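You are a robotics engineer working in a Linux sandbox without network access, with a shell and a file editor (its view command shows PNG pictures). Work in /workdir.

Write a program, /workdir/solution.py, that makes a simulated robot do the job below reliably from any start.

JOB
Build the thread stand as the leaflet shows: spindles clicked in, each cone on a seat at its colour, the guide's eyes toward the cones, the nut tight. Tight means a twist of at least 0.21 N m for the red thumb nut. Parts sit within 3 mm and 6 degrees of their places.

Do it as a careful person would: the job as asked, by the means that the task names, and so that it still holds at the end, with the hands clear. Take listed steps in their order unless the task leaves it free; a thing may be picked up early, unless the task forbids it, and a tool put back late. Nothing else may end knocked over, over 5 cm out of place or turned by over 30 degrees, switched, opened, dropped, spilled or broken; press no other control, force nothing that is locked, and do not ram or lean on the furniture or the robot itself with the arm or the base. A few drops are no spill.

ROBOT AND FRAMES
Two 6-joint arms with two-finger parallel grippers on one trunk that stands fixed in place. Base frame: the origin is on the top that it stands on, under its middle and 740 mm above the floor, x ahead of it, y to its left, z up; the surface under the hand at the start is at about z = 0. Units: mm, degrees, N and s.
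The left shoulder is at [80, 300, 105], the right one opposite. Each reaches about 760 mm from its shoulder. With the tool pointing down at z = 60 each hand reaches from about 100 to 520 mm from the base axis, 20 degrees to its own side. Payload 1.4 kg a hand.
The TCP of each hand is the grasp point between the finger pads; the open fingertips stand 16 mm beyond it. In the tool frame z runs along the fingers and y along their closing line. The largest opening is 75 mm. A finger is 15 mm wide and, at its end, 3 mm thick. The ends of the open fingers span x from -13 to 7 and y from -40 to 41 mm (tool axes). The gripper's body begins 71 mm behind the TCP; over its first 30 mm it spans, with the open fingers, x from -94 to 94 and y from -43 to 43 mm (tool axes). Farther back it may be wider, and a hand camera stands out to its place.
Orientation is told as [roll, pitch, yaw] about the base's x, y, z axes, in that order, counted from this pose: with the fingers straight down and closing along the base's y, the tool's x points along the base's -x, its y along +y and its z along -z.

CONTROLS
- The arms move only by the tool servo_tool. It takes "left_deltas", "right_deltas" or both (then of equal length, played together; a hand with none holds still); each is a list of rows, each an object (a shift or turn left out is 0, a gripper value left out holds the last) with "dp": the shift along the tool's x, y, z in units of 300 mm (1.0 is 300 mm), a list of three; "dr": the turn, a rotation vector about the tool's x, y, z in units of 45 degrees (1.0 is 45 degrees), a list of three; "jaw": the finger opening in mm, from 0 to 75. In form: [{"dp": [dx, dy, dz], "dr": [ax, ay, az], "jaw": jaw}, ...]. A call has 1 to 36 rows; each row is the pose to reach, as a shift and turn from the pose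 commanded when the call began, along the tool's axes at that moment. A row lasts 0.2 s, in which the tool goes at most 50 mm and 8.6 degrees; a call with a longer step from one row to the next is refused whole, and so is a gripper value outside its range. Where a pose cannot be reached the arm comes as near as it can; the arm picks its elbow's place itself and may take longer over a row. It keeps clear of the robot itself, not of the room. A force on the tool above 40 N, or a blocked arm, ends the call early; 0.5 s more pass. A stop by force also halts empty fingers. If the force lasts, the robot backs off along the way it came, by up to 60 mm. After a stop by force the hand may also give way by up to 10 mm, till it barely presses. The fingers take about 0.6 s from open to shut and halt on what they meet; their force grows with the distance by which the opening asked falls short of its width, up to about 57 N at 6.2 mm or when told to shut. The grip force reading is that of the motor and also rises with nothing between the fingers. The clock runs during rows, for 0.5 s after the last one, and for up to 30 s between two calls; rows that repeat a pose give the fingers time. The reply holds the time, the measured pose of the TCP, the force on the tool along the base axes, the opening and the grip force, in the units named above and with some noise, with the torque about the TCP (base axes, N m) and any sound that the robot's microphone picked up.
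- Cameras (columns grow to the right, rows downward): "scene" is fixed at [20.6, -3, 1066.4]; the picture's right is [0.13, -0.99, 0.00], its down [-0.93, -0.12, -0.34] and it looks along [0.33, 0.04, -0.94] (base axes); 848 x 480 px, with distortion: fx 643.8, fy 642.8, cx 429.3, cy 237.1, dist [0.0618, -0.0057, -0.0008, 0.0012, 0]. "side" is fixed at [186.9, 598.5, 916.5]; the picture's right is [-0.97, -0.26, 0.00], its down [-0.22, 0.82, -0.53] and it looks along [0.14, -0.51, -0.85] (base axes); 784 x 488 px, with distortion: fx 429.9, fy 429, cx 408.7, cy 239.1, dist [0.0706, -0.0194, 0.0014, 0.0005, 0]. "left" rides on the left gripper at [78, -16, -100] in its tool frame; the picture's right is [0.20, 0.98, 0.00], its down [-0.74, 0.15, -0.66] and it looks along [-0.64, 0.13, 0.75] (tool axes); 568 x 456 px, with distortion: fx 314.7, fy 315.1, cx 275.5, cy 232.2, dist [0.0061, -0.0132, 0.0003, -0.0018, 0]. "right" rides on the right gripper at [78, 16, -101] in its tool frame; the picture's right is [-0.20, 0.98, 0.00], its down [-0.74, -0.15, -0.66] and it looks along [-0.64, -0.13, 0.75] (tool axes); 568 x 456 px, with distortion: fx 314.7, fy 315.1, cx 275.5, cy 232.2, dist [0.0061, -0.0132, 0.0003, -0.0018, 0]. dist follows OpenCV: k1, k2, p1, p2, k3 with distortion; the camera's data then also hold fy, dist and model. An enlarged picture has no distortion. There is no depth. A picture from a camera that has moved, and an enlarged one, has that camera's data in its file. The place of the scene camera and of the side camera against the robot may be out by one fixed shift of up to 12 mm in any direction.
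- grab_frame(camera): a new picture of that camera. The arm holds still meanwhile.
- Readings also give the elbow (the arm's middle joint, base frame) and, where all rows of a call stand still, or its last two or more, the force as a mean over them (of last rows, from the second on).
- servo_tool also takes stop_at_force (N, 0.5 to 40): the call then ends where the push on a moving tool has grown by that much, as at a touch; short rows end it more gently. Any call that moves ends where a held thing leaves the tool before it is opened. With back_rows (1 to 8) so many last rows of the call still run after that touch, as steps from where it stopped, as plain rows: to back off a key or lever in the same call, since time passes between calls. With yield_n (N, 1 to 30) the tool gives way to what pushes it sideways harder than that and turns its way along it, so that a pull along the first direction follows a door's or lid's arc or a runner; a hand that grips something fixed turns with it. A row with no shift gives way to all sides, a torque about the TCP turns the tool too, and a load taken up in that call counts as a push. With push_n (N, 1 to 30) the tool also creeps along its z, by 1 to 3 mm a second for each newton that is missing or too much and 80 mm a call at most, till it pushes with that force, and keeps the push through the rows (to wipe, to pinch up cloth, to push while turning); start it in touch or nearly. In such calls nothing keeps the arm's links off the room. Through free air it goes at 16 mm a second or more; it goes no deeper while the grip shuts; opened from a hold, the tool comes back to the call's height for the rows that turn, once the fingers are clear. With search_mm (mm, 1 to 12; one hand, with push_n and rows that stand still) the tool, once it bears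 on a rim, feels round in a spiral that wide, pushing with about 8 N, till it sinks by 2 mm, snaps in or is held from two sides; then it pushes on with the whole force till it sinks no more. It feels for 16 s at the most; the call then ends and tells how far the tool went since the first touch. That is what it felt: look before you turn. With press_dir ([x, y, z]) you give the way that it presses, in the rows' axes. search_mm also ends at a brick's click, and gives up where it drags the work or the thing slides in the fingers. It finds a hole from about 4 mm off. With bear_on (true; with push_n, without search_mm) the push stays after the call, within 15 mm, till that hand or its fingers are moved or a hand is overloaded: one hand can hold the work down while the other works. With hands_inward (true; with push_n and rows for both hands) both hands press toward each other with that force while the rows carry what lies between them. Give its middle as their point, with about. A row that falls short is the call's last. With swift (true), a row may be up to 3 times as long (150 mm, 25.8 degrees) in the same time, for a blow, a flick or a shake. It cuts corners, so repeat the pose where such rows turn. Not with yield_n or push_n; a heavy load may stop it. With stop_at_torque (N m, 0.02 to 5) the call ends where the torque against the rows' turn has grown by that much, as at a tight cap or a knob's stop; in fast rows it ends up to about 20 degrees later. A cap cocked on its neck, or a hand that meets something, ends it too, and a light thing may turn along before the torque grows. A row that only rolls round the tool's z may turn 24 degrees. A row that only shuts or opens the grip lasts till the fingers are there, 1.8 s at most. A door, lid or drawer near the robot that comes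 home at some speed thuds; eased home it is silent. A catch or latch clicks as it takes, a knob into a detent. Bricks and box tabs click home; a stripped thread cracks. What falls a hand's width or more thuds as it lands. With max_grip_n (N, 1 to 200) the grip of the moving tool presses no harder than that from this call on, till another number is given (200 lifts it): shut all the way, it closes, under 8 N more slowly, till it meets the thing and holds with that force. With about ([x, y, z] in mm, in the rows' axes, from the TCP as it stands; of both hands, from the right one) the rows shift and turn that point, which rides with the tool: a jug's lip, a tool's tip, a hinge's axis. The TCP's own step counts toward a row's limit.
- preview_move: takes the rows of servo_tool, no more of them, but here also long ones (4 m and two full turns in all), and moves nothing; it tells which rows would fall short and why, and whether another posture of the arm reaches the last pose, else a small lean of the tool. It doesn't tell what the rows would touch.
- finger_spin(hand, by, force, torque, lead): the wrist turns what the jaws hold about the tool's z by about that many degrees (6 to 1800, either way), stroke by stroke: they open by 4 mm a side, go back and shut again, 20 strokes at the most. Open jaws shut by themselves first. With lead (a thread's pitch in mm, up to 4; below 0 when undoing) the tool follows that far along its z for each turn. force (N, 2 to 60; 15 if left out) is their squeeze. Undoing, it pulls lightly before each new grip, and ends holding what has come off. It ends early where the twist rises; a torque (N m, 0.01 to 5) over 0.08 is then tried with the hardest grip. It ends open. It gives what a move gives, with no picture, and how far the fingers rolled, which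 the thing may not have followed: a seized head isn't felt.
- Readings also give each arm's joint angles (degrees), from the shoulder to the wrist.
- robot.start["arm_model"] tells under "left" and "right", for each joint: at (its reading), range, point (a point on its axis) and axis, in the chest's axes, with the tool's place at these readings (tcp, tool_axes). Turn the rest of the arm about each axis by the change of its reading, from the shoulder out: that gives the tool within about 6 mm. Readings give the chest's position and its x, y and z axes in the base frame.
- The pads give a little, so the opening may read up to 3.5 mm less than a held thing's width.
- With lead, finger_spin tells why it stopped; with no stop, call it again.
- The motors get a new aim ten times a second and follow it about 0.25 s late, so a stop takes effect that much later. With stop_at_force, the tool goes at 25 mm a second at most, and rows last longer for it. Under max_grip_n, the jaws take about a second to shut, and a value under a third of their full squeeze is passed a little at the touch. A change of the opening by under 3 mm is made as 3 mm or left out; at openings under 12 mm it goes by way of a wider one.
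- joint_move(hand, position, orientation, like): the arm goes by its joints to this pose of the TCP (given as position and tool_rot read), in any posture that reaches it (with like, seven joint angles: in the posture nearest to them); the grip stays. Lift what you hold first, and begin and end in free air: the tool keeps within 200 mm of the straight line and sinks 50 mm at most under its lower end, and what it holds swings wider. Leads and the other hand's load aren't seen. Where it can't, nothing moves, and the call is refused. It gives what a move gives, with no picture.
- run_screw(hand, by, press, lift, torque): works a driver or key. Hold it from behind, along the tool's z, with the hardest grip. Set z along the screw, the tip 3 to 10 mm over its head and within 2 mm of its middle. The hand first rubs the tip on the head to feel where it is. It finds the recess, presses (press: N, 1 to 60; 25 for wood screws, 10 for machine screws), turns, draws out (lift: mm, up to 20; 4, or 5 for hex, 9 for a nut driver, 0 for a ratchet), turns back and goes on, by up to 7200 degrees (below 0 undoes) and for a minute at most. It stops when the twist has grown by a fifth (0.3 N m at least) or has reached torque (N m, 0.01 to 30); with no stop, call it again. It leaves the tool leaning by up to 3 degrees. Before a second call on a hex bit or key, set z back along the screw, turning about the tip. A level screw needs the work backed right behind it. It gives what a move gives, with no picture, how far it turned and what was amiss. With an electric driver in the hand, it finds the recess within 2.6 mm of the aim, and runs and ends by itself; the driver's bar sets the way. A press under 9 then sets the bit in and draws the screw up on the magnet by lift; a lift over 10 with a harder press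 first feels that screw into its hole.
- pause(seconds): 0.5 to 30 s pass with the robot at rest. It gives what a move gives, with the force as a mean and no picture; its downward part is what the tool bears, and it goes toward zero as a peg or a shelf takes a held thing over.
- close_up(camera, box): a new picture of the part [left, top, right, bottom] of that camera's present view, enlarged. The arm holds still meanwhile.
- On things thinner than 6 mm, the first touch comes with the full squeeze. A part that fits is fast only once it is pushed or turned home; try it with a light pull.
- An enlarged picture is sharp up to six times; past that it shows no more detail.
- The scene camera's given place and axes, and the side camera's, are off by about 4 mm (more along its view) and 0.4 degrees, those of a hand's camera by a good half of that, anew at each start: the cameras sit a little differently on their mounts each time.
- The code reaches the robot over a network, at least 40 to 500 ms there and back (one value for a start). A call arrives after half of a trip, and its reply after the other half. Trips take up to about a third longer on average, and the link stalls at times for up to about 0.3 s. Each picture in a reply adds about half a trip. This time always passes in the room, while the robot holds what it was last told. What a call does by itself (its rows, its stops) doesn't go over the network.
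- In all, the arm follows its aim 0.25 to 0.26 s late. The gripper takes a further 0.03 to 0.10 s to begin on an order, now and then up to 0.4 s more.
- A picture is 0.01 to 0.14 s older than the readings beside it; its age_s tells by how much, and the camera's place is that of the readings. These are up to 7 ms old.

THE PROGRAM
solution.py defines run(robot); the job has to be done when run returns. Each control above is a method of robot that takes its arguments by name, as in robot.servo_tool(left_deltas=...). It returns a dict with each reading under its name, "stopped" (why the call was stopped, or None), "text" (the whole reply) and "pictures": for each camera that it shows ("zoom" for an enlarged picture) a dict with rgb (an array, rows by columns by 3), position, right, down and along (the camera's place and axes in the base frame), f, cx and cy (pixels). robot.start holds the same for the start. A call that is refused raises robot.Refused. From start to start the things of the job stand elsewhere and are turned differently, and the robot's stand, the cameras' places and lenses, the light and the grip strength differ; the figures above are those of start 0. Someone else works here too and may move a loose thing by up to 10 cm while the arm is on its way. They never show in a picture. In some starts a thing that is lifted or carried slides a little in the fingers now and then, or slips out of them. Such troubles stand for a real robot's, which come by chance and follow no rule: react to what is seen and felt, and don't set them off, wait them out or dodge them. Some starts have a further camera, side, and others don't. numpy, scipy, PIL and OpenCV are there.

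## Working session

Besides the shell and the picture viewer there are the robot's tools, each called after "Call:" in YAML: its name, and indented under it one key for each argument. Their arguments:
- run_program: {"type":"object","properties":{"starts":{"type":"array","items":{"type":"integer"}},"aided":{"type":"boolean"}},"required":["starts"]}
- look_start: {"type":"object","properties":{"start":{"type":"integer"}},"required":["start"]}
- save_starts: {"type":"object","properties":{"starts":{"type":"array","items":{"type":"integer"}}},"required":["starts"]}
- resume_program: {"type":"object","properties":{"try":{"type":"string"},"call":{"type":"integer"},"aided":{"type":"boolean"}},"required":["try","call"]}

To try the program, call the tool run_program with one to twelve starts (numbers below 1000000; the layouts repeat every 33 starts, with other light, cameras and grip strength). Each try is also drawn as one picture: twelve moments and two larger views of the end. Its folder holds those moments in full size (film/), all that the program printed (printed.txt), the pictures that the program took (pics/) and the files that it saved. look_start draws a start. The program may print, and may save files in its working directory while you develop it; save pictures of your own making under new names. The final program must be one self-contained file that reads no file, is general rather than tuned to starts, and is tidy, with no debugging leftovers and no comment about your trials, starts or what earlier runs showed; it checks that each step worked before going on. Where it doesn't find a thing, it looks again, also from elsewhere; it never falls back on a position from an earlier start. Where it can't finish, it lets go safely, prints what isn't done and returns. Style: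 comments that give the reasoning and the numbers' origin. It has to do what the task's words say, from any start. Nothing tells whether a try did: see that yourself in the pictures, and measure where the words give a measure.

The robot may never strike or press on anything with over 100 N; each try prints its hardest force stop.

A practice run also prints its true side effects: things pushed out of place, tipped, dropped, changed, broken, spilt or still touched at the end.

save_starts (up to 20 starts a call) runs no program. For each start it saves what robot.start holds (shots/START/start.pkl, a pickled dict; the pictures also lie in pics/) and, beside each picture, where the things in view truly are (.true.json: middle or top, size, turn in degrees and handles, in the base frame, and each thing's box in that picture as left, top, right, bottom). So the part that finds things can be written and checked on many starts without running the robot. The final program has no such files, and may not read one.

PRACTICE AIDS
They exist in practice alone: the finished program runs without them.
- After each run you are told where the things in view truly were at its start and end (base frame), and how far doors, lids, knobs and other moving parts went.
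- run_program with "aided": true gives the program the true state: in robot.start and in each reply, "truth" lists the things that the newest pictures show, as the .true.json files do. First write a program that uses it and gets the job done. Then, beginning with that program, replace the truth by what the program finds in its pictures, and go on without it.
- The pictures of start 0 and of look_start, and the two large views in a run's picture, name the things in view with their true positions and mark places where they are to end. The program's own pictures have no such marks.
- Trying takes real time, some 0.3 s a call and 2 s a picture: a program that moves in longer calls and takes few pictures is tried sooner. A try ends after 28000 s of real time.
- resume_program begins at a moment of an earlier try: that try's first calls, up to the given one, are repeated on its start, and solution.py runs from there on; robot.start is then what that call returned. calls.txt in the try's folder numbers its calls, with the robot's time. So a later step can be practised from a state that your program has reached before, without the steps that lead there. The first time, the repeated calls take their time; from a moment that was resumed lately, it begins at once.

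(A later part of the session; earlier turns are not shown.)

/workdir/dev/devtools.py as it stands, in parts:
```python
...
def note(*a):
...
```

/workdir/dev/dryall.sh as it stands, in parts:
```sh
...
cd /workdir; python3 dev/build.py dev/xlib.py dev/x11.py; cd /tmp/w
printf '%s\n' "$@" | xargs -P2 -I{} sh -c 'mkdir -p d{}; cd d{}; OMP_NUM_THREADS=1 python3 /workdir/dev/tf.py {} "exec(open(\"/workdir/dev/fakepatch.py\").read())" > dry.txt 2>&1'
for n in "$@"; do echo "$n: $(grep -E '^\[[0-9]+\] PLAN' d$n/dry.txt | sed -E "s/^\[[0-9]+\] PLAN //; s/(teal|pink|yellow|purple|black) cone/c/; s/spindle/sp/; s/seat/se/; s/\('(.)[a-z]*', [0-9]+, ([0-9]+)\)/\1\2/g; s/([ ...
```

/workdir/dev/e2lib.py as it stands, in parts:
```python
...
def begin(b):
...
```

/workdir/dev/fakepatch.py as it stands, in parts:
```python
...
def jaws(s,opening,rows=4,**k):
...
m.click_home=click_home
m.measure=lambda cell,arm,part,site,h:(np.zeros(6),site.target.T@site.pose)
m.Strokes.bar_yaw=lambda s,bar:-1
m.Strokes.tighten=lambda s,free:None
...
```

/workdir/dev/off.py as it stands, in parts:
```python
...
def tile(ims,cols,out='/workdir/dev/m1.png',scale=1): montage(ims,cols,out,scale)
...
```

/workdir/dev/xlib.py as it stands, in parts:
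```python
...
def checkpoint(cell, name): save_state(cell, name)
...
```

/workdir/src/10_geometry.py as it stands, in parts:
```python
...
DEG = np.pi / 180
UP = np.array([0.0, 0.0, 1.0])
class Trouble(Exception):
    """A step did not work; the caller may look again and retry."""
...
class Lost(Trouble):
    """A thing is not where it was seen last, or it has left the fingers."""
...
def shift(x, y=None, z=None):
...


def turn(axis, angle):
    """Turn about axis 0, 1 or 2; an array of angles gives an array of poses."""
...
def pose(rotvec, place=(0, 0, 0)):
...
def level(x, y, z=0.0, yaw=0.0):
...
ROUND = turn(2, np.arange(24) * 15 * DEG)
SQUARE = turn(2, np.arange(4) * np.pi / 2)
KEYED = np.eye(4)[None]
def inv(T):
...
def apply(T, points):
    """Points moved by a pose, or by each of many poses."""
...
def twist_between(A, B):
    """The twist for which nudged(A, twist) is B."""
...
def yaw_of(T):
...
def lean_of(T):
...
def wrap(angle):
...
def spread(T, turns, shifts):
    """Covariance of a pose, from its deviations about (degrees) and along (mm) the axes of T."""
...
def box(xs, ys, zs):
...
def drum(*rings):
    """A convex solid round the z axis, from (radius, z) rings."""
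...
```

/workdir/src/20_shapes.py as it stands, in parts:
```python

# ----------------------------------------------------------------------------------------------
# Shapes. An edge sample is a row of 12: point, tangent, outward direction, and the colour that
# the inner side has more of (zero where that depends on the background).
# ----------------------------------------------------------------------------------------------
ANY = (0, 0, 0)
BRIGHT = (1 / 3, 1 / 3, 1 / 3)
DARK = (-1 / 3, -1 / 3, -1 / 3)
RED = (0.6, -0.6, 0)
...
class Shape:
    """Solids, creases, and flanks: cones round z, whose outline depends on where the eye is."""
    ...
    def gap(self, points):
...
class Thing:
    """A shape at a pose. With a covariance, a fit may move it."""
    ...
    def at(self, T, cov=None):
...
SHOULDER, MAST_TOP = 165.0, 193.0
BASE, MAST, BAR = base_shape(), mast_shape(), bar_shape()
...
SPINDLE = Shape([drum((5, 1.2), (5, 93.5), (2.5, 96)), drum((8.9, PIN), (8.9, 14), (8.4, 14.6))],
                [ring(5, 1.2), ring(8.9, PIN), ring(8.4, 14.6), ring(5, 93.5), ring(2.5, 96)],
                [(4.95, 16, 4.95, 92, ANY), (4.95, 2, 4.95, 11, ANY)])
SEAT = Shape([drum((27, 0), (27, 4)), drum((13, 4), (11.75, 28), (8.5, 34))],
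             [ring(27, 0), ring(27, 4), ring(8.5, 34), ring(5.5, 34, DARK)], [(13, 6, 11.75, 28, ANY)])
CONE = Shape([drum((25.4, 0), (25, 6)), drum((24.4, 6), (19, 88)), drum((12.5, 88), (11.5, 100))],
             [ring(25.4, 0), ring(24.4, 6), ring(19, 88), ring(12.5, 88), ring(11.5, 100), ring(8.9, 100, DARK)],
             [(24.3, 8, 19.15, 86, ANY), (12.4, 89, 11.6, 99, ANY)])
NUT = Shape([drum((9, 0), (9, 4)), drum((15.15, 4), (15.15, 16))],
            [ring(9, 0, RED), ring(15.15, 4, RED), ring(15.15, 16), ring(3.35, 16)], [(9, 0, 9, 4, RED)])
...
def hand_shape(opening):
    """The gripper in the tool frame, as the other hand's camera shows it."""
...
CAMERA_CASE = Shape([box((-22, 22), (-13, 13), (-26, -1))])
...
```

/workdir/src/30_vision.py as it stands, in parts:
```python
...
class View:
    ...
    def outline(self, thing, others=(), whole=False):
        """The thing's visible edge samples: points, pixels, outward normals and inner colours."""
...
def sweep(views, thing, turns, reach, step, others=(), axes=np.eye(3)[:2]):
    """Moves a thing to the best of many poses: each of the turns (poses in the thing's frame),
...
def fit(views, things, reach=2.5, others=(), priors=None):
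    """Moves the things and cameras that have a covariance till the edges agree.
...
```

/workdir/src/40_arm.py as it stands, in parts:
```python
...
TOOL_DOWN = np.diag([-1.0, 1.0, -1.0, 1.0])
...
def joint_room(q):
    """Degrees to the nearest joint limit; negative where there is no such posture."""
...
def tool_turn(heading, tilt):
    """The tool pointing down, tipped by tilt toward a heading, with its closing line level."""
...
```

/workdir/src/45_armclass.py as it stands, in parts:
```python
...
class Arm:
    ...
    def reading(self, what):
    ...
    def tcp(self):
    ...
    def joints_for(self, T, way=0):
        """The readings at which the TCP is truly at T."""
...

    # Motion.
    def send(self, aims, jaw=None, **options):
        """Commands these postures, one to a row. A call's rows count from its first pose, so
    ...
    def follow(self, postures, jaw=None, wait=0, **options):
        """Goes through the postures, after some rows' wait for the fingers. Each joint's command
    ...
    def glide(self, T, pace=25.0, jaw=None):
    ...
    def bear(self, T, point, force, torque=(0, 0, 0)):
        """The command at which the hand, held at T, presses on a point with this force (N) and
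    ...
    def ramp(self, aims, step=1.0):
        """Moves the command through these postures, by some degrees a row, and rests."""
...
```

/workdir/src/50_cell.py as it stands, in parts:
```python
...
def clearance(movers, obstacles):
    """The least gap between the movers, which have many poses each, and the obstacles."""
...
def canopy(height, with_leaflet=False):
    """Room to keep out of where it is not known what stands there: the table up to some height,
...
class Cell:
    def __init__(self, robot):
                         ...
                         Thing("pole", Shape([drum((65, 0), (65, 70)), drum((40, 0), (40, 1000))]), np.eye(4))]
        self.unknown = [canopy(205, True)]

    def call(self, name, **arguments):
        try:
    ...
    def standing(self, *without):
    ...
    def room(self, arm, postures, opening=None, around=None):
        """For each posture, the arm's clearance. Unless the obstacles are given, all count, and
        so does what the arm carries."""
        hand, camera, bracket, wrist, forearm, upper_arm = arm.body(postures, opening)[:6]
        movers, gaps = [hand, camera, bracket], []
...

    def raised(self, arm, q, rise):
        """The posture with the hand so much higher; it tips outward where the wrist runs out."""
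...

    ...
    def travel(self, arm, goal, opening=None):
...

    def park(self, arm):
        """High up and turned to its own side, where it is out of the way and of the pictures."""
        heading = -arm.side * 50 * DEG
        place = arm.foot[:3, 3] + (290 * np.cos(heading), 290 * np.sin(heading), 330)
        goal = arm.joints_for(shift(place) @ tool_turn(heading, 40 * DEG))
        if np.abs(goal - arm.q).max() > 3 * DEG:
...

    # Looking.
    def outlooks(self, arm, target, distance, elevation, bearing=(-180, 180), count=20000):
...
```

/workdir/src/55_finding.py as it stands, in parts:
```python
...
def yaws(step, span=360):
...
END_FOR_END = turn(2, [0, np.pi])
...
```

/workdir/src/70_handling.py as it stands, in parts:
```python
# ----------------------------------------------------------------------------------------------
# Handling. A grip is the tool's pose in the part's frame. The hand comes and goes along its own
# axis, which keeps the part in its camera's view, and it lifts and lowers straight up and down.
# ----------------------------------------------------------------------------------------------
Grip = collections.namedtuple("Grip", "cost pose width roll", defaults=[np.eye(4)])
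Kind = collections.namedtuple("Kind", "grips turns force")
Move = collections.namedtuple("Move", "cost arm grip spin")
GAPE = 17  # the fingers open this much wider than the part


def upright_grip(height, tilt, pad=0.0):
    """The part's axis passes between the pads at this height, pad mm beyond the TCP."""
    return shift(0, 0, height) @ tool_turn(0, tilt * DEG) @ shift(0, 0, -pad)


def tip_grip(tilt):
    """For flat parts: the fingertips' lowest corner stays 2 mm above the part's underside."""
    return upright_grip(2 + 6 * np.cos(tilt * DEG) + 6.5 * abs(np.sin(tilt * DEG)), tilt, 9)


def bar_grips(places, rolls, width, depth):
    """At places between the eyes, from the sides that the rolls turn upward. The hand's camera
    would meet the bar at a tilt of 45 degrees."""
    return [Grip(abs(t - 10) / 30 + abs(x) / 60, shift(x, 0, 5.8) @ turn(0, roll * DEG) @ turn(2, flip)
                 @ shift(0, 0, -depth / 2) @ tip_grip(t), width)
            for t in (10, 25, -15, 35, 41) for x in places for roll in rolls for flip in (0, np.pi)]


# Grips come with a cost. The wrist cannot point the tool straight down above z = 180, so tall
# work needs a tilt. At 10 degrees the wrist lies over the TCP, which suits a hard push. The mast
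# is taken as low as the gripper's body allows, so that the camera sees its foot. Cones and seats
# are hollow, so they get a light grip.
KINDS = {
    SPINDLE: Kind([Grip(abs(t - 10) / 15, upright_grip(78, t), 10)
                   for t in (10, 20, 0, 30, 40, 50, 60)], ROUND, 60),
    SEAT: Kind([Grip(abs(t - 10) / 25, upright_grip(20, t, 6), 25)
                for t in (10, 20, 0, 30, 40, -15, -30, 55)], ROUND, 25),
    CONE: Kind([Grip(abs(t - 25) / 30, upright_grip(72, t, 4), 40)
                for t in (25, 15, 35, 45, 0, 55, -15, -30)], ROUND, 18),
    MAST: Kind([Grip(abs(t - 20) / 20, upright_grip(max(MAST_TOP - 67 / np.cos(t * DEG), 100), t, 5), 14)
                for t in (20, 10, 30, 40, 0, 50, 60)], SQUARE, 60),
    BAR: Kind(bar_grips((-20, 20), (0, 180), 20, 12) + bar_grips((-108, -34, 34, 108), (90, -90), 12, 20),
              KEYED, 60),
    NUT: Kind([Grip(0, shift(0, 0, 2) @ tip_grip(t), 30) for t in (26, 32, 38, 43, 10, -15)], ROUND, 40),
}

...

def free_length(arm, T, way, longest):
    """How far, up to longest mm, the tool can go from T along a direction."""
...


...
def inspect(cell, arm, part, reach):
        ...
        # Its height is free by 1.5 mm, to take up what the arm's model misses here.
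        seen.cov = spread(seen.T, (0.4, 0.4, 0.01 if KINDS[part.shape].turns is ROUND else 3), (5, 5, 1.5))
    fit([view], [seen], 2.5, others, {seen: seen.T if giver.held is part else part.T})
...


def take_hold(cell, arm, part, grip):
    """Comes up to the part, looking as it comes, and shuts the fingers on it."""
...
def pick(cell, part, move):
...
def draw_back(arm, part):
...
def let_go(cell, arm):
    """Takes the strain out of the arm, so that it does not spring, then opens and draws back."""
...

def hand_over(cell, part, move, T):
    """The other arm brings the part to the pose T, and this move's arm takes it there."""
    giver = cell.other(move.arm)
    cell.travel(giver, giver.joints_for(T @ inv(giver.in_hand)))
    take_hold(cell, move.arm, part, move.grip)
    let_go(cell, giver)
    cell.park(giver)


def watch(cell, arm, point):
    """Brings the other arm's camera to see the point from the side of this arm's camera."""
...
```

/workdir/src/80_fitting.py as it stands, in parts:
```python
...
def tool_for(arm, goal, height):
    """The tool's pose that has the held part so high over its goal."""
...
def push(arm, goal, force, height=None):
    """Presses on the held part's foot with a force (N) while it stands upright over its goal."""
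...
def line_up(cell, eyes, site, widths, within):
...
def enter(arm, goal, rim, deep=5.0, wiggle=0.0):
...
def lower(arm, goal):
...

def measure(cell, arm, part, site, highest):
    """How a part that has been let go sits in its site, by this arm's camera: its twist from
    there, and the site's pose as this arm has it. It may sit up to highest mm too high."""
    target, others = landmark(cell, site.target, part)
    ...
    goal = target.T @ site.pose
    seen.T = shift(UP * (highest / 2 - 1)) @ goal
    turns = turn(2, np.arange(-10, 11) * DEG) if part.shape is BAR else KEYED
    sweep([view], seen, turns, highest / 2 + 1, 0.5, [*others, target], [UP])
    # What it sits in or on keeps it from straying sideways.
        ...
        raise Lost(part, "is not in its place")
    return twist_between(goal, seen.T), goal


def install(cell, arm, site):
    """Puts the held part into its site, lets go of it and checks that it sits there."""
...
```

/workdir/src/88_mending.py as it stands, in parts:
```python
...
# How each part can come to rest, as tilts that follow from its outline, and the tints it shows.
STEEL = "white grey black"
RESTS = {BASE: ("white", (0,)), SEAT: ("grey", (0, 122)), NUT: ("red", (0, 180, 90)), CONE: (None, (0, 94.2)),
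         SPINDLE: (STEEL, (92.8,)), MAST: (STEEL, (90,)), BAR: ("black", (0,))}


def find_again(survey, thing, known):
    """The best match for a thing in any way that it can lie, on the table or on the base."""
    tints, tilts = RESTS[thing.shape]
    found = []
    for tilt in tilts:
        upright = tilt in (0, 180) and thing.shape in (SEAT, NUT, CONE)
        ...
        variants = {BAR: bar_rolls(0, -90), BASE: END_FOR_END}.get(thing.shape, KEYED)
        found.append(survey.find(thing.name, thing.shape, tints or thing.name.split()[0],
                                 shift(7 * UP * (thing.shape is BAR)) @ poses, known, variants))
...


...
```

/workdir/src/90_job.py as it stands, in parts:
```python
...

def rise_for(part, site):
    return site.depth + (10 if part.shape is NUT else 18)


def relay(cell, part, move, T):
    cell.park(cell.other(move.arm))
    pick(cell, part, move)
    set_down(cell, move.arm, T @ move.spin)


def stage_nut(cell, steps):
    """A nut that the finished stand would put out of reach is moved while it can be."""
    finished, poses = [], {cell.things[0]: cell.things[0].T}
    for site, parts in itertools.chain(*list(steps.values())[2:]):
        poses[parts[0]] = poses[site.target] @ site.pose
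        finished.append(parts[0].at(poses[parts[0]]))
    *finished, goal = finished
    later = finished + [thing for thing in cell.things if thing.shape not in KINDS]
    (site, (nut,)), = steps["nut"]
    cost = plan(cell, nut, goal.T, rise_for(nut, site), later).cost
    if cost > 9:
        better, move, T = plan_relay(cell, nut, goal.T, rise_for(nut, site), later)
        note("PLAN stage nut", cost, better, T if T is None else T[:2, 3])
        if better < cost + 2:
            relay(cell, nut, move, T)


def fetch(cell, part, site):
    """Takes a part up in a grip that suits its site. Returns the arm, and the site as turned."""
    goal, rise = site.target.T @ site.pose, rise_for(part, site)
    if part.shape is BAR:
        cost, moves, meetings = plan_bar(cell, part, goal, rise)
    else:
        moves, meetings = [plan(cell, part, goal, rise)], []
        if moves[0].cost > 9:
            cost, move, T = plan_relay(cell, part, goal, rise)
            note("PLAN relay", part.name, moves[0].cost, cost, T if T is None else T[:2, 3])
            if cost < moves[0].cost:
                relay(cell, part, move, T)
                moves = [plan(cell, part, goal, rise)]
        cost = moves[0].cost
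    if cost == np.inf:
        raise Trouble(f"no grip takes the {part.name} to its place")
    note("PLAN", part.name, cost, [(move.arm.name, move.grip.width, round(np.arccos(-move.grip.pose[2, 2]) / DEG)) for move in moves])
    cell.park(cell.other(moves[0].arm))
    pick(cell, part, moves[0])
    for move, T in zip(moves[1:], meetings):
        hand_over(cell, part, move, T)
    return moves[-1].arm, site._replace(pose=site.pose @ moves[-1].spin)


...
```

```bash
cd /workdir; cp -r src /tmp/w/src_v1; python3 - <<'E'
import re
p='src/70_handling.py'; s=open(p).read()
a=s.index('Grip = collections.namedtuple'); b=s.index('def free_length(')
head=s[:a]; rest=s[b:]
grips='''Kind = collections.namedtuple("Kind", "grips turns force")
Move = collections.namedtuple("Move", "arm grip meeting")
Plan = collections.namedtuple("Plan", "cost moves")
NO_PLAN = Plan(np.inf, [])
GAPE = 17  # the fingers open this much wider than the part
AWKWARD = 9  # above this cost it is worth changing the grip on the way


class Grip:
    """A grip's cost, pose and width. roll is how the part will move as the fingers shut."""

    def __init__(self, cost, pose, width, roll=KEYED[0]):
        self.cost, self.pose, self.width, self.roll = cost, pose, width, roll

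    def turned(self, spin):
        return Grip(self.cost, spin @ self.pose, self.width, self.roll)


def upright_grip(height, tilt, pad=0.0):
    """The part's axis passes between the pads at this height, pad mm beyond the TCP."""
    return shift(0, 0, height) @ tool_turn(0, tilt * DEG) @ shift(0, 0, -pad)


def tip_grip(tilt, height=0.0):
    """For low parts: the fingertips' lowest corner stays at least 2 mm above the underside."""
    return upright_grip(max(height, 2 + 6 * np.cos(tilt * DEG) + 6.5 * abs(np.sin(tilt * DEG))), tilt, 9)


def resting(shape, tilt):
    """The shape's pose on the table when it is tipped by so many degrees about its y axis."""
    T = turn(1, tilt * DEG)
    return shift(-UP * apply(T, shape.corners)[:, 2].min()) @ T


# How each part can come to rest on the table, as tilts that follow from its outline.
RESTS = {BASE: (0,), SEAT: (0, 122), NUT: (0, 180, 90), CONE: (0, 94.2), SPINDLE: (92.8,), MAST: (90,), BAR: (0,)}


def fallen_grips(shape, heights, width):
    """Grips from above, at heights along the axis of a part that has fallen over."""
    rests = [resting(shape, tilt) for tilt in RESTS[shape] if tilt]
    return [Grip(1 + abs(t - 10) / 25, inv(rest) @ shift(x, 0, 0) @ flip @ tip_grip(t, z), width)
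            for rest in rests for x, _, z in apply(rest, np.outer(heights, UP))
            for t in (10, 30, -15, -32) for flip in END_FOR_END]


def bar_grips(places, sides, width, depth, leans=(0,)):
    """At places between the eyes, from the sides at these angles. At the end of its reach a hand
    may lean across the bar; shutting then rolls the bar up onto an edge."""
    grips = []
    for t, x, side, flip, lean in itertools.product((10, 25, -15, 35, 41), places, sides, END_FOR_END, leans):
        frame = shift(x, 0, 5.8) @ turn(0, side * DEG)
        roll = shift(UP * (width + GAPE) / 2 * abs(np.sin(lean * DEG))) @ turn(0, lean * DEG)
        grips.append(Grip(abs(t - 10) / 30 + abs(x) / 60 + abs(lean) / 5,
                          frame @ flip @ shift(0, 0, -depth / 2) @ tip_grip(t), width, frame @ roll @ inv(frame)))
    return grips


# The wrist cannot point the tool straight down above z = 180, so tall work needs a tilt. At 10
# degrees the wrist lies over the TCP, which suits a hard push; at 45 the camera would meet the bar.
# The mast is taken as low as the gripper's body allows, so that the camera sees its foot. Cones
# and seats are hollow, so they get a light grip.
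KINDS = {
    SPINDLE: Kind([Grip(abs(t - 10) / 15, upright_grip(78, t), 10) for t in (10, 20, 0, 30, 40, 50, 60)]
                  + fallen_grips(SPINDLE, (35, 65), 10), ROUND, 60),
    SEAT: Kind([Grip(abs(t - 10) / 25, upright_grip(20, t, 6), 25) for t in (10, 20, 0, 30, 40, -15, -30, 55)]
               + fallen_grips(SEAT, (2,), 54), ROUND, 25),
    CONE: Kind([Grip(abs(t - 25) / 30, upright_grip(72, t, 4), 40) for t in (25, 15, 35, 45, 0, 55, -15, -30)]
               + fallen_grips(CONE, (30,), 45) + fallen_grips(CONE, (66,), 41), ROUND, 18),
    MAST: Kind([Grip(abs(t - 20) / 20, upright_grip(max(MAST_TOP - 67 / np.cos(t * DEG), 100), t, 5), 14)
                for t in (20, 10, 30, 40, 0, 50, 60)] + fallen_grips(MAST, (55, 105), 14), SQUARE, 60),
    BAR: Kind(bar_grips((-20, 20), (0, 180), 20, 12, (0, -10, 10, -15, 15))
              + bar_grips((-108, -34, 34, 108), (90, -90), 12, 20), KEYED, 60),
    NUT: Kind([Grip(abs(t - 20) / 40, shift(0, 0, 2) @ tip_grip(t), 30) for t in (26, 32, 38, 43, 10, -15)]
              + fallen_grips(NUT, (10,), 30), ROUND, 40),
}


def strain(q):
    """A straight wrist is the most exact, and postures near a limit leave no room to correct."""
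    slack = joint_room(q).min(-1)
    return np.where(slack > 3, ((q[..., 4] / 0.7) ** 2 + (q[..., 5] / 1.8) ** 2).mean(-1)
                    + np.maximum(10 - slack, 0) / 7, np.inf)


def stance(cell, arm, width, tools, rise, around, press=0):
    """Of several tool poses, the one that is best to come to, to press down from with so many N,
    and to rise from by so many mm: its cost and its index."""
    q = arm.joints_for(np.stack([tools @ shift(0, 0, -40), tools @ shift(0, 0, -20), tools,
                                 shift(UP * rise / 2) @ tools, shift(UP * rise) @ tools], 1))
    lowest = apply(tools, hand_shape(width + GAPE).corners)[..., 2].min(1)
    costs = np.where(lowest > 0.5, strain(q), np.inf) + cell.random.uniform(0, cell.whim, len(tools))
    best = (np.inf, None)
    for k in np.argsort(costs):
        if costs[k] >= best[0]:
            break
        gaps = [*cell.room(arm, q[k, :3], width + GAPE, around), *cell.room(arm, q[k, 3:], width, around)]
        if press:
            gaps += list(arm.own_room(arm.bear(tools[k], tools[k, :3, 3], -press * UP)[None], width))
        cost = costs[k] + (max(15 - min(gaps), 0) / 6) ** 2
        if min(gaps) > 2.5 and cost < best[0]:
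            best = (cost, k)
    return best


def stances(cell, part, T, rise, around, choices=None, taking=False):
    """For each arm and grip that can have the part at T: the cost, and how the grip is turned
    about the part's axis. Choices are pairs of an arm and a grip."""
    kind, found = KINDS[part.shape], {}
    for arm, grip in itertools.product(cell.arms, kind.grips) if choices is None else choices:
        tools = T @ kind.turns @ (grip.roll @ grip.pose if taking else grip.pose)
        cost, k = stance(cell, arm, grip.width, tools, rise, around, 30 * (part.shape is SPINDLE and not taking))
        if cost < np.inf:
            found[arm, grip] = (cost + grip.cost / 2, kind.turns[k])
    return found


def present_grip(arm):
    """The grip as it truly is. It costs more with each attempt that has failed."""
    return Grip(4 * arm.cell.whim, inv(arm.in_hand), round(float(arm.hold)) + 1)


def outset(cell, part, around):
    """The stances from which the part's way can begin."""
    for arm in cell.arms:
        if arm.held is part:
            return {(arm, present_grip(arm)): (0, KEYED[0])}
    return stances(cell, part, part.T, 30, around, taking=True)


@functools.lru_cache(None)
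def hand_gaps(shape, giver, give, take):
    """For each turn of the second grip about the part's axis, the gap between the two hands as
    one comes and the other goes."""
    def hand(arm, grip, tools):
        return [Thing("hand", hand_shape(grip.width + GAPE * gaping), tools) for gaping in (0, 1)] + [
            Thing("camera", CAMERA_CASE, tools @ arm.mount)]

    taker, turns = giver.cell.other(giver), KINDS[shape].turns
    return np.min([clearance(hand(taker, take, turns @ take.pose @ shift(0, 0, -coming)),
                             hand(giver, give, give.pose @ shift(0, 0, -going)))
                   for coming, going in ((0, 0), (30, 0), (0, 30))], 0)


@functools.lru_cache(None)
def meeting(part, giver, give, take):
    """Where in the air an arm can pass the part to the other: the cost, the part's pose, and the
    turn of the second grip about the part's axis."""
    cell, count = giver.cell, 6000
    arms, grips, around = (giver, cell.other(giver)), (give, take), cell.standing(part)
    apart = hand_gaps(part.shape, giver, give, take)
    spins = cell.random.choice(np.flatnonzero(apart > 4), count)
    poses = np.tile(np.eye(4), (count, 1, 1))
    poses[:, :3, :3] = Rotation.from_quat(cell.random.normal(size=(count, 4))).as_matrix()
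    poses[:, :3, 3] = cell.random.uniform((220, -180, 200), (480, 180, 380), (count, 3))
    tools = [poses @ give.pose, poses @ KINDS[part.shape].turns[spins] @ take.pose]
    ways = [arm.joints_for(np.stack([T @ shift(0, 0, -back) for back in (0, 40, 80)], 1)) for arm, T in zip(arms, tools)]
    costs = strain(ways[0]) + strain(ways[1]) + np.maximum(20 - apart[spins], 0) / 4
    for T in tools:
        # The part's weight tends to swing it round between the pads.
        levers = apply(poses, [(part.shape.low + part.shape.high) / 2])[:, 0] - T[:, :3, 3]
        costs += (np.einsum("ni,ni->n", np.cross(levers, UP), T[:, :3, 1]) / 60) ** 2
    for k in np.argsort(costs)[:40]:
        if costs[k] == np.inf:
            break
        bodies = [arm.body(way[k, 0], grip.width + GAPE) for arm, way, grip in zip(arms, ways, grips)]
        gaps = [*clearance([part.at(poses[k:k + 1])], around + cell.fixtures + bodies[0][3:] + bodies[1][3:]) - 15]
        for arm, way, grip, body in zip(arms, ways, grips, bodies[::-1]):
            gaps += list(cell.room(arm, way[k], grip.width + GAPE, around + body))
            # Neither arm may cut off the other's way to its parking place.
            gaps += list(cell.room(arm, np.linspace(way[k, 2], arm.parked(), 10), grip.width + GAPE, [*body, part.at(poses[k])]))
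        if min(gaps) > min(apart[spins[k]] - 2, 15):
            return costs[k], poses[k], KINDS[part.shape].turns[spins[k]]
    return np.inf, None, None


def chains(cell, part, starts, ends):
    """Lists of arms and grips, with their least costs, that lead from a stance at a start to one
    at an end. If no one grip does that well, the part changes hands once or twice."""
    def cheapest(options):
        ranked = sorted(options, key=lambda option: options[option][0])
        return [option for arm in cell.arms for option in [each for each in ranked if each[0] is arm][:12]]

    found = [(starts[option][0] + ends[option][0], [option]) for option in starts if option in ends]
    if all(cost > AWKWARD for cost, _ in found):
        for first, last in itertools.product(cheapest(starts), cheapest(ends)):
            cost = starts[first][0] + ends[last][0] + 3
            if first[0] is last[0]:
                found += [(cost + 3 + grip.cost, [first, (cell.other(first[0]), grip), last])
                          for grip in KINDS[part.shape].grips if grip.cost < 1.3]
            else:
                found.append((cost, [first, last]))
    return sorted(found, key=lambda entry: entry[0])


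def best_plan(cell, part, starts, ends, longest=3):
    """The cheapest plan with so many grips at the most."""
    best, searches = NO_PLAN, 0
    for cost, chain in chains(cell, part, starts, ends):
        if cost >= best.cost or searches > 30:
            break
        passes = [(giver, give, take) for (giver, give), (_, take) in zip(chain, chain[1:])]
        if len(chain) > longest or not all(hand_gaps(part.shape, *each).max() > 4 for each in passes):
            continue
        spin = starts[chain[0]][1]
        moves = [Move(chain[0][0], chain[0][1].turned(spin), None)]
        for giver, give, take in passes:
            more, T, further = meeting(part, giver, give, take)
            cost, searches = cost + more / 2, searches + 1
            if cost >= best.cost:
                break
            moves.append(Move(cell.other(giver), take.turned(spin @ further), T @ inv(spin)))
            spin = spin @ further
        else:
            best = Plan(cost, moves)
    return best


def plan(cell, part, goal, rise, around=None, longest=3):
    """The best way to take the part to a goal pose that is entered from rise mm above."""
    around = cell.standing(part) if around is None else around
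    starts = outset(cell, part, around)
    best = best_plan(cell, part, starts, stances(cell, part, goal, rise, around, starts), 1)
    if best.cost > AWKWARD and longest > 1:
        ends = stances(cell, part, goal, rise, around) | stances(cell, part, goal, rise, around, starts)
        best = best_plan(cell, part, starts, ends, longest)
    return best


def free_spots(cell, part, around):
    """Poses on the table with room round them, those within easy reach first."""
    spots = np.array([(x, y, 0.0) for x in range(150, 520, 30) for y in range(-540, 541, 30)])
    around = [*around, *cell.fixtures[1:], *(arm.body()[-1] for arm in cell.arms)]
    gaps = np.min([thing.shape.gap(apply(inv(thing.T), spots + 10 * UP)) for thing in around], 0)
    reaches = np.array([np.linalg.norm(spots - arm.foot[:3, 3], axis=1) for arm in cell.arms])
    costs = (np.abs(reaches - 330).min(0) + np.abs(reaches - 330).mean(0)) / 100 - np.minimum(gaps, 120) / 40
    chosen = []
    for spot in spots[np.argsort(costs)]:
        if all(np.linalg.norm(spot - other) > 55 for other in chosen):
            poses = shift(spot) @ (yaws(45) if part.shape is BAR else KEYED)
            poses = poses[clearance([part.at(poses)], around) > 25]
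            chosen += [spot] * bool(len(poses))
            yield from poses


def plan_relay(cell, part, goal, rise, later=None):
    """A way to a spot on the table from which one grip takes the part on to its goal, once things
    stand as they will later. Returns the cost of both, the plan for the first and the spot."""
    around = cell.standing(part)
    later = around if later is None else later
    starts, ends = outset(cell, part, around), stances(cell, part, goal, rise, later)
    best = (np.inf, NO_PLAN, None)
    if starts and ends and 0 in RESTS[part.shape]:
        for tried, T in enumerate(itertools.islice(free_spots(cell, part, around + later), 120)):
            onward = best_plan(cell, part, stances(cell, part, T, 30, later, ends, True), ends, 1).cost
            if onward < best[0]:
                there = stances(cell, part, T, 30, around) | stances(cell, part, T, 30, around, starts)
                first = best_plan(cell, part, starts, there, 2)
                if first.cost + onward < best[0]:
                    best = (first.cost + onward, first, T)
            if tried >= 8 and best[0] < np.inf:
                break
    return best


def best_spin(cell, arm, goal, rise):
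    """A round or square part may arrive spun about its own axis, as suits the arm best. The grip
    is a little off the planned one, so it gets 3 mm of grace."""
    part = arm.held
    for _, spin in stances(cell, part, shift(3 * UP) @ goal, rise - 3, cell.standing(), [(arm, present_grip(arm))]).values():
        return spin
    raise Trouble(f"the {arm.name} hand cannot bring the {part.name} there")


'''
open('src/65_planning.py','w').write(head+grips.rstrip('\n')+'\n')
rest=rest.replace('''def hand_over(cell, part, move, T):
    """The other arm brings the part to the pose T, and this move's arm takes it there."""
    giver = cell.other(move.arm)
    cell.travel(giver, giver.joints_for(T @ inv(giver.in_hand)))
    take_hold(cell, move.arm, part, move.grip)
    let_go(cell, giver)
    cell.park(giver)
''','''def hand_over(cell, part, move):
    """The other arm brings the part to the meeting, and this move's arm takes it there."""
    giver = cell.other(move.arm)
    cell.travel(giver, giver.joints_for(move.meeting @ inv(giver.in_hand)))
    take_hold(cell, move.arm, part, move.grip)
    let_go(cell, giver)
    cell.park(giver)


def take_up(cell, part, moves):
    """Follows a plan till the part is in its last grip. Returns the arm that has it."""
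    if moves[0].arm.held is not part:
        cell.park(cell.other(moves[0].arm))
        pick(cell, part, moves[0])
    for move in moves[1:]:
        cell.park(move.arm)
        hand_over(cell, part, move)
    return moves[-1].arm
''')
rest=rest.replace('''        seen.cov = spread(seen.T, (0.4, 0.4, 0.01 if KINDS[part.shape].turns is ROUND else 3), (5, 5, 1.5))''','''        seen.cov = spread(np.eye(4), (0.4, 0.4, 3), (5, 5, 1.5))''')
open(p,'w').write('''

# ----------------------------------------------------------------------------------------------
# Handling. The hand comes and goes along its own axis, which keeps the part in its camera's view,
# and it lifts and lowers straight up and down.
# ----------------------------------------------------------------------------------------------
'''+rest)
s=open('src/65_planning.py').read()
s=s.replace('''# Handling. A grip is the tool's pose in the part's frame. The hand comes and goes along its own
# axis, which keeps the part in its camera's view, and it lifts and lowers straight up and down.
''','''# Planning. A grip is the tool's pose in the part's frame, and a stance is an arm with a grip at
# one place. Costs weigh strain, closeness and risk: about 2 is easy.
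''')
open('src/65_planning.py','w').write(s)

p='src/45_armclass.py'; s=open(p).read()
s=s.replace('''    # Motion.
''','''    def own_room(self, postures, opening=None):
        """For each posture, how far the hand, and what it holds, keep from the arm's own body."""
        hand, camera, _, _, _, upper_arm, column = self.body(postures, opening)
        pairs = [(part, link, shape) for part in (hand, camera) for link, shape in zip((column, upper_arm), KEEP_OUT)]
        if self.held:
            pairs += [(self.held.at(hand.T @ self.in_hand), link, link.shape) for link in (column, upper_arm)]
        return np.min([clearance([part.at(inv(link.T) @ part.T)], [Thing("link", shape, KEYED[0])])
                       for part, link, shape in pairs], 0)

    def parked(self):
        """High up and turned to its own side, where it is out of the way and of the pictures."""
        heading = -self.side * 50 * DEG
        place = self.foot[:3, 3] + (290 * np.cos(heading), 290 * np.sin(heading), 330)
        return self.joints_for(shift(place) @ tool_turn(heading, 40 * DEG))

    # Motion.
''')
open(p,'w').write(s)
p='src/20_shapes.py'; s=open(p).read()
s+='''# The robot refuses to bring a hand nearer to its first two links than this, as preview_move tells.
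KEEP_OUT = [Shape([drum((87, 0), (87, 182))]), Shape([box((-72, 72), (-80, 80), (-72, 300))])]
'''
open(p,'w').write(s)
p='src/50_cell.py'; s=open(p).read()
a=s.index('        hand, camera, bracket, wrist, forearm, upper_arm = arm.body'); b=s.index('    def raised(')
s=s[:a]+'''        hand, camera, bracket, wrist, forearm = arm.body(postures, opening)[:5]
        movers = [hand, camera, bracket]
        if around is None:
            other = self.other(arm)
            around = self.standing() + self.unknown + other.body() + [other.held] * bool(other.held)
            movers += [arm.held.at(hand.T @ arm.in_hand)] if arm.held else []
        around = around + self.fixtures
        # The links are only roughly known, so they keep 10 mm more.
        return np.min([arm.own_room(postures, opening), clearance(movers, around),
                       clearance([wrist, forearm], around) - 10, clearance([camera], self.fixtures) - 10], 0)

'''+s[b:]
a=s.index('    def park(self, arm)'); b=s.index('    # Looking.')
s=s[:a]+'''    def park(self, arm):
        if np.abs(arm.parked() - arm.q).max() > 3 * DEG:
            self.travel(arm, arm.parked())

'''+s[b:]
s=s.replace('''        self.unknown = [canopy(205, True)]
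''','''        self.unknown = [canopy(205, True)]
        self.whim = 0.0  # chance in the plans' costs, so that a new attempt differs from one that failed
''')
open(p,'w').write(s)
E
grep -n "stroke_span" src/*.py; sed -n 1,5p src/65_planning.py
```

```text
src/85_nut.py:27:        spans = [(stroke_span(cell, arm, grip, self.goal, cell.standing(nut)), grip) for grip in KINDS[NUT].grips]


# ----------------------------------------------------------------------------------------------
# Planning. A grip is the tool's pose in the part's frame, and a stance is an arm with a grip at
# one place. Costs weigh strain, closeness and risk: about 2 is easy.
```

```bash
cd /workdir; cat > src/85_nut.py <<'E'


# ----------------------------------------------------------------------------------------------
# The nut. No wrist can point straight down at that height, so the tilted hand swings round the
# stud, stroke by stroke. The thread is right-handed, with a pitch of 1 mm.
# ----------------------------------------------------------------------------------------------
TIGHT = 0.21 + 0.14  # N m: the job's twist, and a margin for what the joints' friction hides
AJAR = 44  # the opening that clears the nut's corners on the way back


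def stroke_span(cell, arm, grip, nut):
    """The widest span of headings (degrees, low to high) through which a grip can turn the nut."""
    headings = np.arange(0, 360, 5)
    q = arm.joints_for(np.stack([nut.T @ shift(0, 0, h) @ turn(2, headings * DEG) @ grip.pose for h in (1, 9)], 1))
    free = joint_room(q).min(1) > 4
    if free.any():
        free[free] = cell.room(arm, q[free, 0], AJAR, cell.standing(nut)) > 2.5
    # Two rounds, as a span may pass zero.
    runs = [list(run) for is_free, run in itertools.groupby(range(2 * len(free)), lambda k: free[k % len(free)])
            if is_free]
    widest = max(runs, key=len, default=[0])
    # Strokes of over 90 degrees would save little.
    spare = max(5 * (widest[-1] - widest[0]) - 90, 0) / 2
    return 5 * widest[0] + spare, 5 * widest[-1] - spare


def sight_nut(view, nut, bar, others):
    """Measures the bar, which may have turned in its play, and then the nut on the stud above it.
    Returns both as seen."""
    seen_bar, seen_nut = bar.at(bar.T), nut.at(nut.T)
    sweep([view], seen_bar, turn(2, np.arange(-12, 12.1) * DEG), 4, 1, [*others, seen_nut])
    seen_bar.cov = spread(seen_bar.T, (0.3, 0.3, 3), (2, 2, 1.5))
    fit([view], [seen_bar], 2, [*others, seen_nut])
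    seen_nut.T = seen_bar.T @ shift(0, 0, 12 + 7)
    sweep([view], seen_nut, KEYED, 9, 0.5, [*others, seen_bar], [UP])
    seen_nut.cov = spread(seen_nut.T, (1, 1, 0.01), (0.4, 0.4, 3))
    fit([view], [seen_nut], 2, [*others, seen_bar])
    note("nut", [view], [seen_nut, seen_bar], apply(inv(seen_bar.T), seen_nut.T[:3, 3]) - 12 * UP)
    if seen_bar.support < 0.5:
        raise Lost(bar.site.target.site.target, "is not where it was")
    if seen_nut.support < 0.5:
        raise Lost(nut, "is not on the stud")
    return seen_nut, seen_bar


class Strokes:
    """An arm's strokes round the stud. Headings are in degrees and fall as the nut goes down."""

    def __init__(self, cell, nut, bar):
        self.cell, self.nut, self.bar = cell, nut, bar
        self.goal = nut.T = nut.site.target.T @ nut.site.pose
        self.height = self.askew = 7.0
        spans = [(*stroke_span(cell, arm, grip, nut), arm, grip)
                 for arm in cell.arms for grip in KINDS[NUT].grips if grip.cost < 1]
        self.low, self.high, self.arm, self.grip = max(
            spans, key=lambda span: span[1] - span[0] - np.linalg.norm(span[2].tcp()[:3, 3] - nut.T[:3, 3]) / 30
            + cell.random.uniform(0, 20 * cell.whim))
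        if self.high - self.low < 20:
            raise Trouble("no hand has room to turn the nut")
        self.middle = (self.low + self.high) / 2
        note("strokes", self.arm.name, self.low, self.high, self.arm.joints_for(self.tool(self.high)) / DEG)

    def tool(self, heading):
        return self.goal @ shift(0, 0, self.height + 1) @ turn(2, np.multiply(heading, DEG)) @ self.grip.pose

    def heading(self):
        return self.middle + yaw_of(self.grip.pose @ inv(self.tool(self.middle)) @ self.arm.tcp() @ inv(self.grip.pose)) / DEG

    def come(self):
        arm, T = self.arm, self.tool(self.middle)
        self.cell.park(self.cell.other(arm))
        self.cell.travel(arm, arm.joints_for(T @ shift(0, 0, -free_length(arm, T, -T[:3, 2], 40))), AJAR)
        arm.glide(T, 12)

    def swing(self, heading, jaw, step=8.0, wait=1, **options):
        """Returns the twist (N m) with which the hand then turns the nut down."""
        start = self.heading()
        headings = np.linspace(start, heading, int(abs(heading - start) / step) + 2)[1:]
        self.arm.follow(self.arm.joints_for(self.tool(headings)), jaw, wait, **options)
        lever = self.goal[:3, 3] + 10 * UP - self.arm.tcp()[:3, 3]
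        twist = self.arm.reading("wrist_torque") - np.cross(lever, self.arm.reading("contact_force")) / 1000
        note("swing", self.heading(), jaw, float(twist[2]), self.arm.reading("wrist_torque"), self.arm.reading("contact_force"),
             self.arm.reading("gripper_width"), twist_between(self.tool(self.heading()), self.arm.tcp()))
        return twist[2]

    def look(self):
        """With the fingers open: measures the nut's height, the stud's place and the bar's turn."""
        cell = self.cell
        view = cell.view(self.arm, self.goal[:3, 3], 150)
        self.nut.T = shift(UP * self.height) @ self.goal
        nut, bar = sight_nut(view, self.nut, self.bar, cell.standing(self.nut, self.bar))
        self.bar.T, self.height = bar.T, max(apply(inv(bar.T), nut.T[:3, 3])[2] - 12, 0)
        self.goal = level(*(nut.T[:3, 3] - UP * self.height), yaw_of(self.goal))
        self.askew = wrap(yaw_of(bar.T) - yaw_of(cell.things[0].T)) / DEG

    def run_down(self):
        """Quick strokes till the nut is nearly down or the twist rises. Returns the free twist."""
        twists, span = [], self.high - self.low
        for _ in range(15):
            self.swing(self.middle, AJAR)
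            self.look()
            if self.height < 0.5:
                return np.median(twists) if twists else 0.1
            for _ in range(int(np.clip((self.height - 0.3) * 360 / span, 1, 900 / span))):
                self.swing(self.high, AJAR)
                try:
                    twists.append(self.swing(self.low, 0, max_grip_n=40, stop_at_torque=0.3))
                except Stopped:
                    break
                self.height = max(self.height - span / 400, 0)
        raise Trouble("the nut does not run down the stud")

    def tighten(self, free):
        """Turns on by 8 degrees at a time, till the twist is high enough."""
        for _ in range(int(600 / (self.high - self.low)) + 1):
            self.swing(self.high, AJAR)
            self.arm.jaws(0, 6, max_grip_n=60)
            for heading in np.arange(self.high - 8, self.low - 1, -8):
                if self.swing(heading, 0, 3, 0) - free >= TIGHT:
                    return
        raise Trouble("the nut does not get tight")

    def square_up(self):
        """Turning the nut drags the mast and the bar round by their play, 4 or 5 degrees each.
        They are turned back with a grip that is too light to undo the nut."""
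        for _ in range(5):
            self.arm.ramp([self.arm.q])
            self.arm.jaws(AJAR)
            self.look()
            if abs(self.askew + 2) < 1.5:
                return
            self.arm.jaws(0, 8, max_grip_n=10)
            self.swing(self.heading() - self.askew - 2, 0, 1.5, 0)
        raise Trouble("the bar stands askew")


def screw_down(cell, nut, bar):
    strokes = Strokes(cell, nut, bar)
    strokes.come()
    strokes.tighten(strokes.run_down())
    strokes.square_up()
    if strokes.height > 1.5:
        raise Trouble("the nut is stuck above the bar")
    draw_back(strokes.arm, nut)
E
python3 - <<'E'
p='/workdir/src/80_fitting.py'; s=open(p).read()
a=s.index('def install(')
s=s[:a]+'''def rise_for(part, site):
    """How high over its site the part comes in."""
    return site.depth + (8 if part.shape is NUT else 15)


def install(cell, arm, site):
    """Puts the held part into its site, lets go of it and checks that it sits there."""
    part = arm.held
    site = site._replace(pose=site.pose @ best_spin(cell, arm, site.target.T @ site.pose, rise_for(part, site)))
    goal = site.target.T @ site.pose
    cell.travel(arm, arm.joints_for(tool_for(arm, goal, rise_for(part, site))))
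    # Cones and seats have 3 mm to spare over a spindle's point. The rest need a second camera,
    # and so does a hand so tilted that its own camera misses the base.
    close = part.shape not in (SEAT, CONE)
    blind = lean_of(arm.tcp() @ TOOL_DOWN) > 42 * DEG
    eyes = [arm] + (watch(cell, arm, goal[:3, 3] + UP * site.depth) if close or blind else [])
    goal = line_up(cell, eyes, site, (150, 90) if close else (260,), 0.5 if close else 1.0)
    if part.shape is NUT:
        # The nut slides 9 mm down the stud before the thread takes it.
        enter(arm, goal, site.depth, 9, 10)
        for angle in (10, -10):
            push(arm, goal @ turn(2, angle * DEG), -4 * UP, 6)
    else:
        enter(arm, goal, site.depth, 5 if close else 10, 1.5 * close)
        if part.shape is BAR:
            arm.glide(tool_for(arm, goal, 14), 5)
            enter(arm, goal, 11, 5, 2)
        (click_home if part.shape is SPINDLE else lower)(arm, goal)
    let_go(cell, arm)
    part.T = site.target.T @ site.pose
    if part.shape is not NUT:
        too_high = measure(cell, arm, part, site)
        part.T = shift(too_high * UP) @ part.T
        if too_high > 2:
            raise Trouble(f"the {part.name} sits {too_high:.0f} mm too high")
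    part.site = site


def set_down(cell, arm, goal):
    """Stands the held part on the table."""
    part = arm.held
    goal = goal @ best_spin(cell, arm, goal, 25)
    cell.travel(arm, arm.joints_for(tool_for(arm, goal, 25)))
    lower(arm, goal)
    let_go(cell, arm)
    part.T = level(*part.T[:2, 3], 0, yaw_of(part.T))
'''
s=s.replace('''def measure(cell, arm, part, site, highest):
    """How a part that has been let go sits in its site, by this arm's camera: its twist from
    there, and the site's pose as this arm has it. It may sit up to highest mm too high."""''','''def measure(cell, arm, part, site):
    """By how many mm a part that has been let go sits too high, as this arm's camera sees it."""''')
s=s.replace("shift(UP * (highest / 2 - 1))","shift(UP * (site.depth / 2 - 1))").replace("turns, highest / 2 + 1,","turns, site.depth / 2 + 1,").replace("    return twist_between(goal, seen.T), goal\n","    return seen.T[2, 3] - goal[2, 3]\n")
open(p,'w').write(s)
p='/workdir/src/88_mending.py'; s=open(p).read()
a=s.index('def resting('); b=s.index('def find_again(')
s=s[:a]+'''STEEL = "white grey black"
SHOWS = {BASE: "white", SEAT: "grey", NUT: "red", SPINDLE: STEEL, MAST: STEEL, BAR: "black"}


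'''+s[b:]
s=s.replace('''    tints, tilts = RESTS[thing.shape]
    found = []
    for tilt in tilts:''','''    tints, found = SHOWS.get(thing.shape, thing.name.split()[0]), []
    for tilt in RESTS[thing.shape]:''').replace("tints or thing.name.split()[0],","tints,")
open(p,'w').write(s)
p='/workdir/src/90_job.py'; s=open(p).read()
a=s.index('def rise_for(')
s=s[:a]+'''def stage_nut(cell, steps):
    """A nut that the finished stand would put out of reach is moved while it can be."""
    finished, poses = [], {cell.things[0]: cell.things[0].T}
    for site, parts in itertools.chain(*list(steps.values())[2:]):
        poses[parts[0]] = poses[site.target] @ site.pose
        finished.append(parts[0].at(poses[parts[0]]))
    *finished, goal = finished
    later = finished + [thing for thing in cell.things if thing.shape not in KINDS]
    (site, (nut,)), = steps["nut"]
    cost = plan(cell, nut, goal.T, rise_for(nut, site), later, 1).cost
    if cost > AWKWARD:
        better, first, spot = plan_relay(cell, nut, goal.T, rise_for(nut, site), later)
        note("PLAN stage nut", cost, better, spot if spot is None else spot[:2, 3])
        if better < cost + 2:
            set_down(cell, take_up(cell, nut, first.moves), spot)


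def fetch(cell, part, site):
    """Gets a part into a grip that suits its site, if need be by way of the table or the other
    hand. Returns the arm that has it."""
    goal, rise = site.target.T @ site.pose, rise_for(part, site)
    meeting.cache_clear()
    best = plan(cell, part, goal, rise)
    if best.cost > AWKWARD + 4 * (part.shape is BAR):
        cost, first, spot = plan_relay(cell, part, goal, rise)
        note("PLAN relay", part.name, best.cost, cost, [move.arm.name for move in first.moves], spot if spot is None else spot[:2, 3])
        if cost < best.cost:
            set_down(cell, take_up(cell, part, first.moves), spot)
            best = plan(cell, part, goal, rise)
    if not best.moves:
        raise Trouble(f"no grip takes the {part.name} to its place")
    note("PLAN", part.name, best.cost, [(move.arm.name, move.grip.width, round(np.arccos(-move.grip.pose[2, 2]) / DEG)) for move in best.moves])
    return take_up(cell, part, best.moves)


def next_choice(cell, places):
    """The part and the place to do next. The places farthest from the robot come first, so that
    the hand need not reach over finished work, and what is hard to take waits till it has room.
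    But the spindle beside the mast stays hard to take, so it gets the first choice of holes."""
    mast, = of_shape(cell, MAST)
    options = sorted(((k, part) for k, (_, parts) in enumerate(places) for part in parts if not part.site),
                     key=lambda option: -np.linalg.norm((cell.things[0].T @ places[option[0]][0].pose)[:2, 3]))
    beside = [(k, part) for k, part in options if part.shape is SPINDLE and np.linalg.norm((part.T - mast.T)[:2, 3]) < 55]
    for choices in (beside, options) if options[1:] else ():
        best = (AWKWARD, None)
        for k, part in choices[:15]:
            site = places[k][0]
            cost = plan(cell, part, site.target.T @ site.pose, rise_for(part, site), longest=1).cost
            if cost < best[0]:
                best = (cost, (k, part))
            if cost < 3.5:
                break
        if best[1]:
            return best[1]
    return options[0]


def fit_part(cell, part, site):
    """Fetches and fits a part, mending what goes wrong."""
    for attempt in range(6):
        try:
            cell.whim = attempt / 2
            if not part.site:
                install(cell, fetch(cell, part, site), site)
                checkpoint(cell, part.name)
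            if part.shape is NUT:
                screw_down(cell, part, *of_shape(cell, BAR))
            return
        except Trouble as trouble:
            print(f"Trouble with the {part.name}: {trouble}")
            note("TROUBLE", trouble, traceback.format_exc()[-600:])
            recover(cell, trouble)
        finally:
            cell.whim = 0
    raise Trouble(f"the {part.name} could not be fitted")


def build(cell, steps, undone):
    for name, places in steps.items():
        if name in undone:
            if name not in ("bar", "nut"):
                stage_nut(cell, steps)
            places = [(site, parts) for site, parts in places
                      if not any(part.site and np.allclose(part.site.pose[:3, 3], site.pose[:3, 3]) for part in parts)]
            while places:
                k, part = next_choice(cell, places)
                fit_part(cell, part, places.pop(k)[0])
            undone.remove(name)
'''
open(p,'w').write(s)
p='/workdir/dev/fakepatch.py'; s=open(p).read()
s=s.replace("m.measure=lambda cell,arm,part,site,h:(np.zeros(6),site.target.T@site.pose)","m.measure=lambda cell,arm,part,site:0").replace("m.Strokes.bar_yaw=lambda s,bar:-1","def look(s): s.height=0; s.askew=-2\nm.Strokes.look=look")
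open(p,'w').write(s)
E
sed -i "s/grep -E '^\\\\\[\[0-9\]+\\\\\] PLAN' d/grep -E '^\\\\[[0-9]+\\\\] (PLAN|strokes)' d/" dev/dryall.sh; sed -i 's/s\/\[\]\[\]\/\/g"/s\/[][]\/\/g; s\/^[0-9]+ (strokes .)[a-z]* ([0-9.]+) ([0-9.]+).*\/\\1 \\2 \\3\/"/' dev/dryall.sh; cat dev/dryall.sh; time dev/dryall.sh 2 3 8 9
```

```text
#!/bin/bash
# dryall.sh starts...
cd /workdir; python3 dev/build.py dev/xlib.py dev/x11.py; cd /tmp/w
printf '%s\n' "$@" | xargs -P2 -I{} sh -c 'mkdir -p d{}; cd d{}; OMP_NUM_THREADS=1 python3 /workdir/dev/tf.py {} "exec(open(\"/workdir/dev/fakepatch.py\").read())" > dry.txt 2>&1'
for n in "$@"; do echo "$n: $(grep -E '^\[[0-9]+\] (PLAN|strokes)' d$n/dry.txt | sed -E "s/^\[[0-9]+\] PLAN //; s/(teal|pink|yellow|purple|black) cone/c/; s/spindle/sp/; s/seat/se/; s/\('(.)[a-z]*', [0-9]+, ([0-9]+)\)/\1\2/g; s/([0-9]\.[0-9])[0-9]/\1/g; s/[][]//g; s/^[0-9]+ (strokes .)[a-z]* ([0-9.]+) ([0-9.]+).*/\1 \2 \3/" | tr '\n' '|') $(grep -E '^(Trouble|undone|calls)' d$n/dry.txt | cut -c1-90 | uniq | tr '\n' ' ')"; done
2: sp 3.4 r61|sp 0.8 r20|sp 0.5 r10|sp 0.7 r10|sp 0.6 r10|se 2.6 r30|se 3.1 l40|se 1.8 r10|se 1.8 r10|se 1.9 r10|c 0.3 r35|c 1.1 r55|c 0.0 r25|c 0.0 r25|c 0.0 l25|mast 0.9 r30|bar 2.2 l35|nut 2.1 r32|strokes r 342.5 432.5| undone [] fitted 18 calls 492 clock 853 real 31 cpu 31 
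3: sp 5.0 r61|sp 0.9 r10|sp 1.2 r20|sp 1.1 r20|sp 0.7 r20|se 2.0 r10|se 2.1 r10|se 1.7 r10|se 1.7 r10|se 1.9 r10|c 3.3 r55|c 0.5 r25|c 0.3 r25|c 0.3 l35|c 0.0 l25|relay mast 9.7 inf  None|mast 9.7 r40, l100, r20|bar 3.3 r25|bar 5.9 r25, l90|nut 2.7 r32|strokes r 20.0 105.0| Trouble with the bar: the right hand cannot bring the bar there undone [] fitted 18 calls 562 clock 986 real 43 cpu 43 
8: sp 3.9 r61|sp 0.8 r10|sp 0.9 r20|sp 1.4 r20|relay sp inf inf  None|relay sp inf inf  None|relay sp inf inf  None|relay sp inf inf  None|relay sp inf inf  None|relay sp inf inf  None| Trouble with the spindle: no grip takes the spindle to its place undone ['spindles', 'seats', 'cones', 'mast', 'bar', 'nut'] fitted 4 calls 132 clock 218 real 38 cpu 38 
9: sp 6.1 r61|sp 0.8 r10|sp 0.9 r20|sp 0.8 r20|sp 0.7 r20|se 1.7 r10|se 1.7 r10|se 1.7 r10|se 1.8 r10|relay se 17.8 8.6 'right'  330. -480.|se 2.0 r10|c 0.1 r25|c 0.1 r25|c 0.1 r25|c 0.0 r25|c 0.0 r25|mast 1.9 r40|bar 12.7 l41, r90|nut 4.0 r26|strokes r 45.0 135.0| undone [] fitted 18 calls 539 clock 909 real 54 cpu 54 
real	1m38.275s
user	2m45.457s
sys	0m2.061s
```

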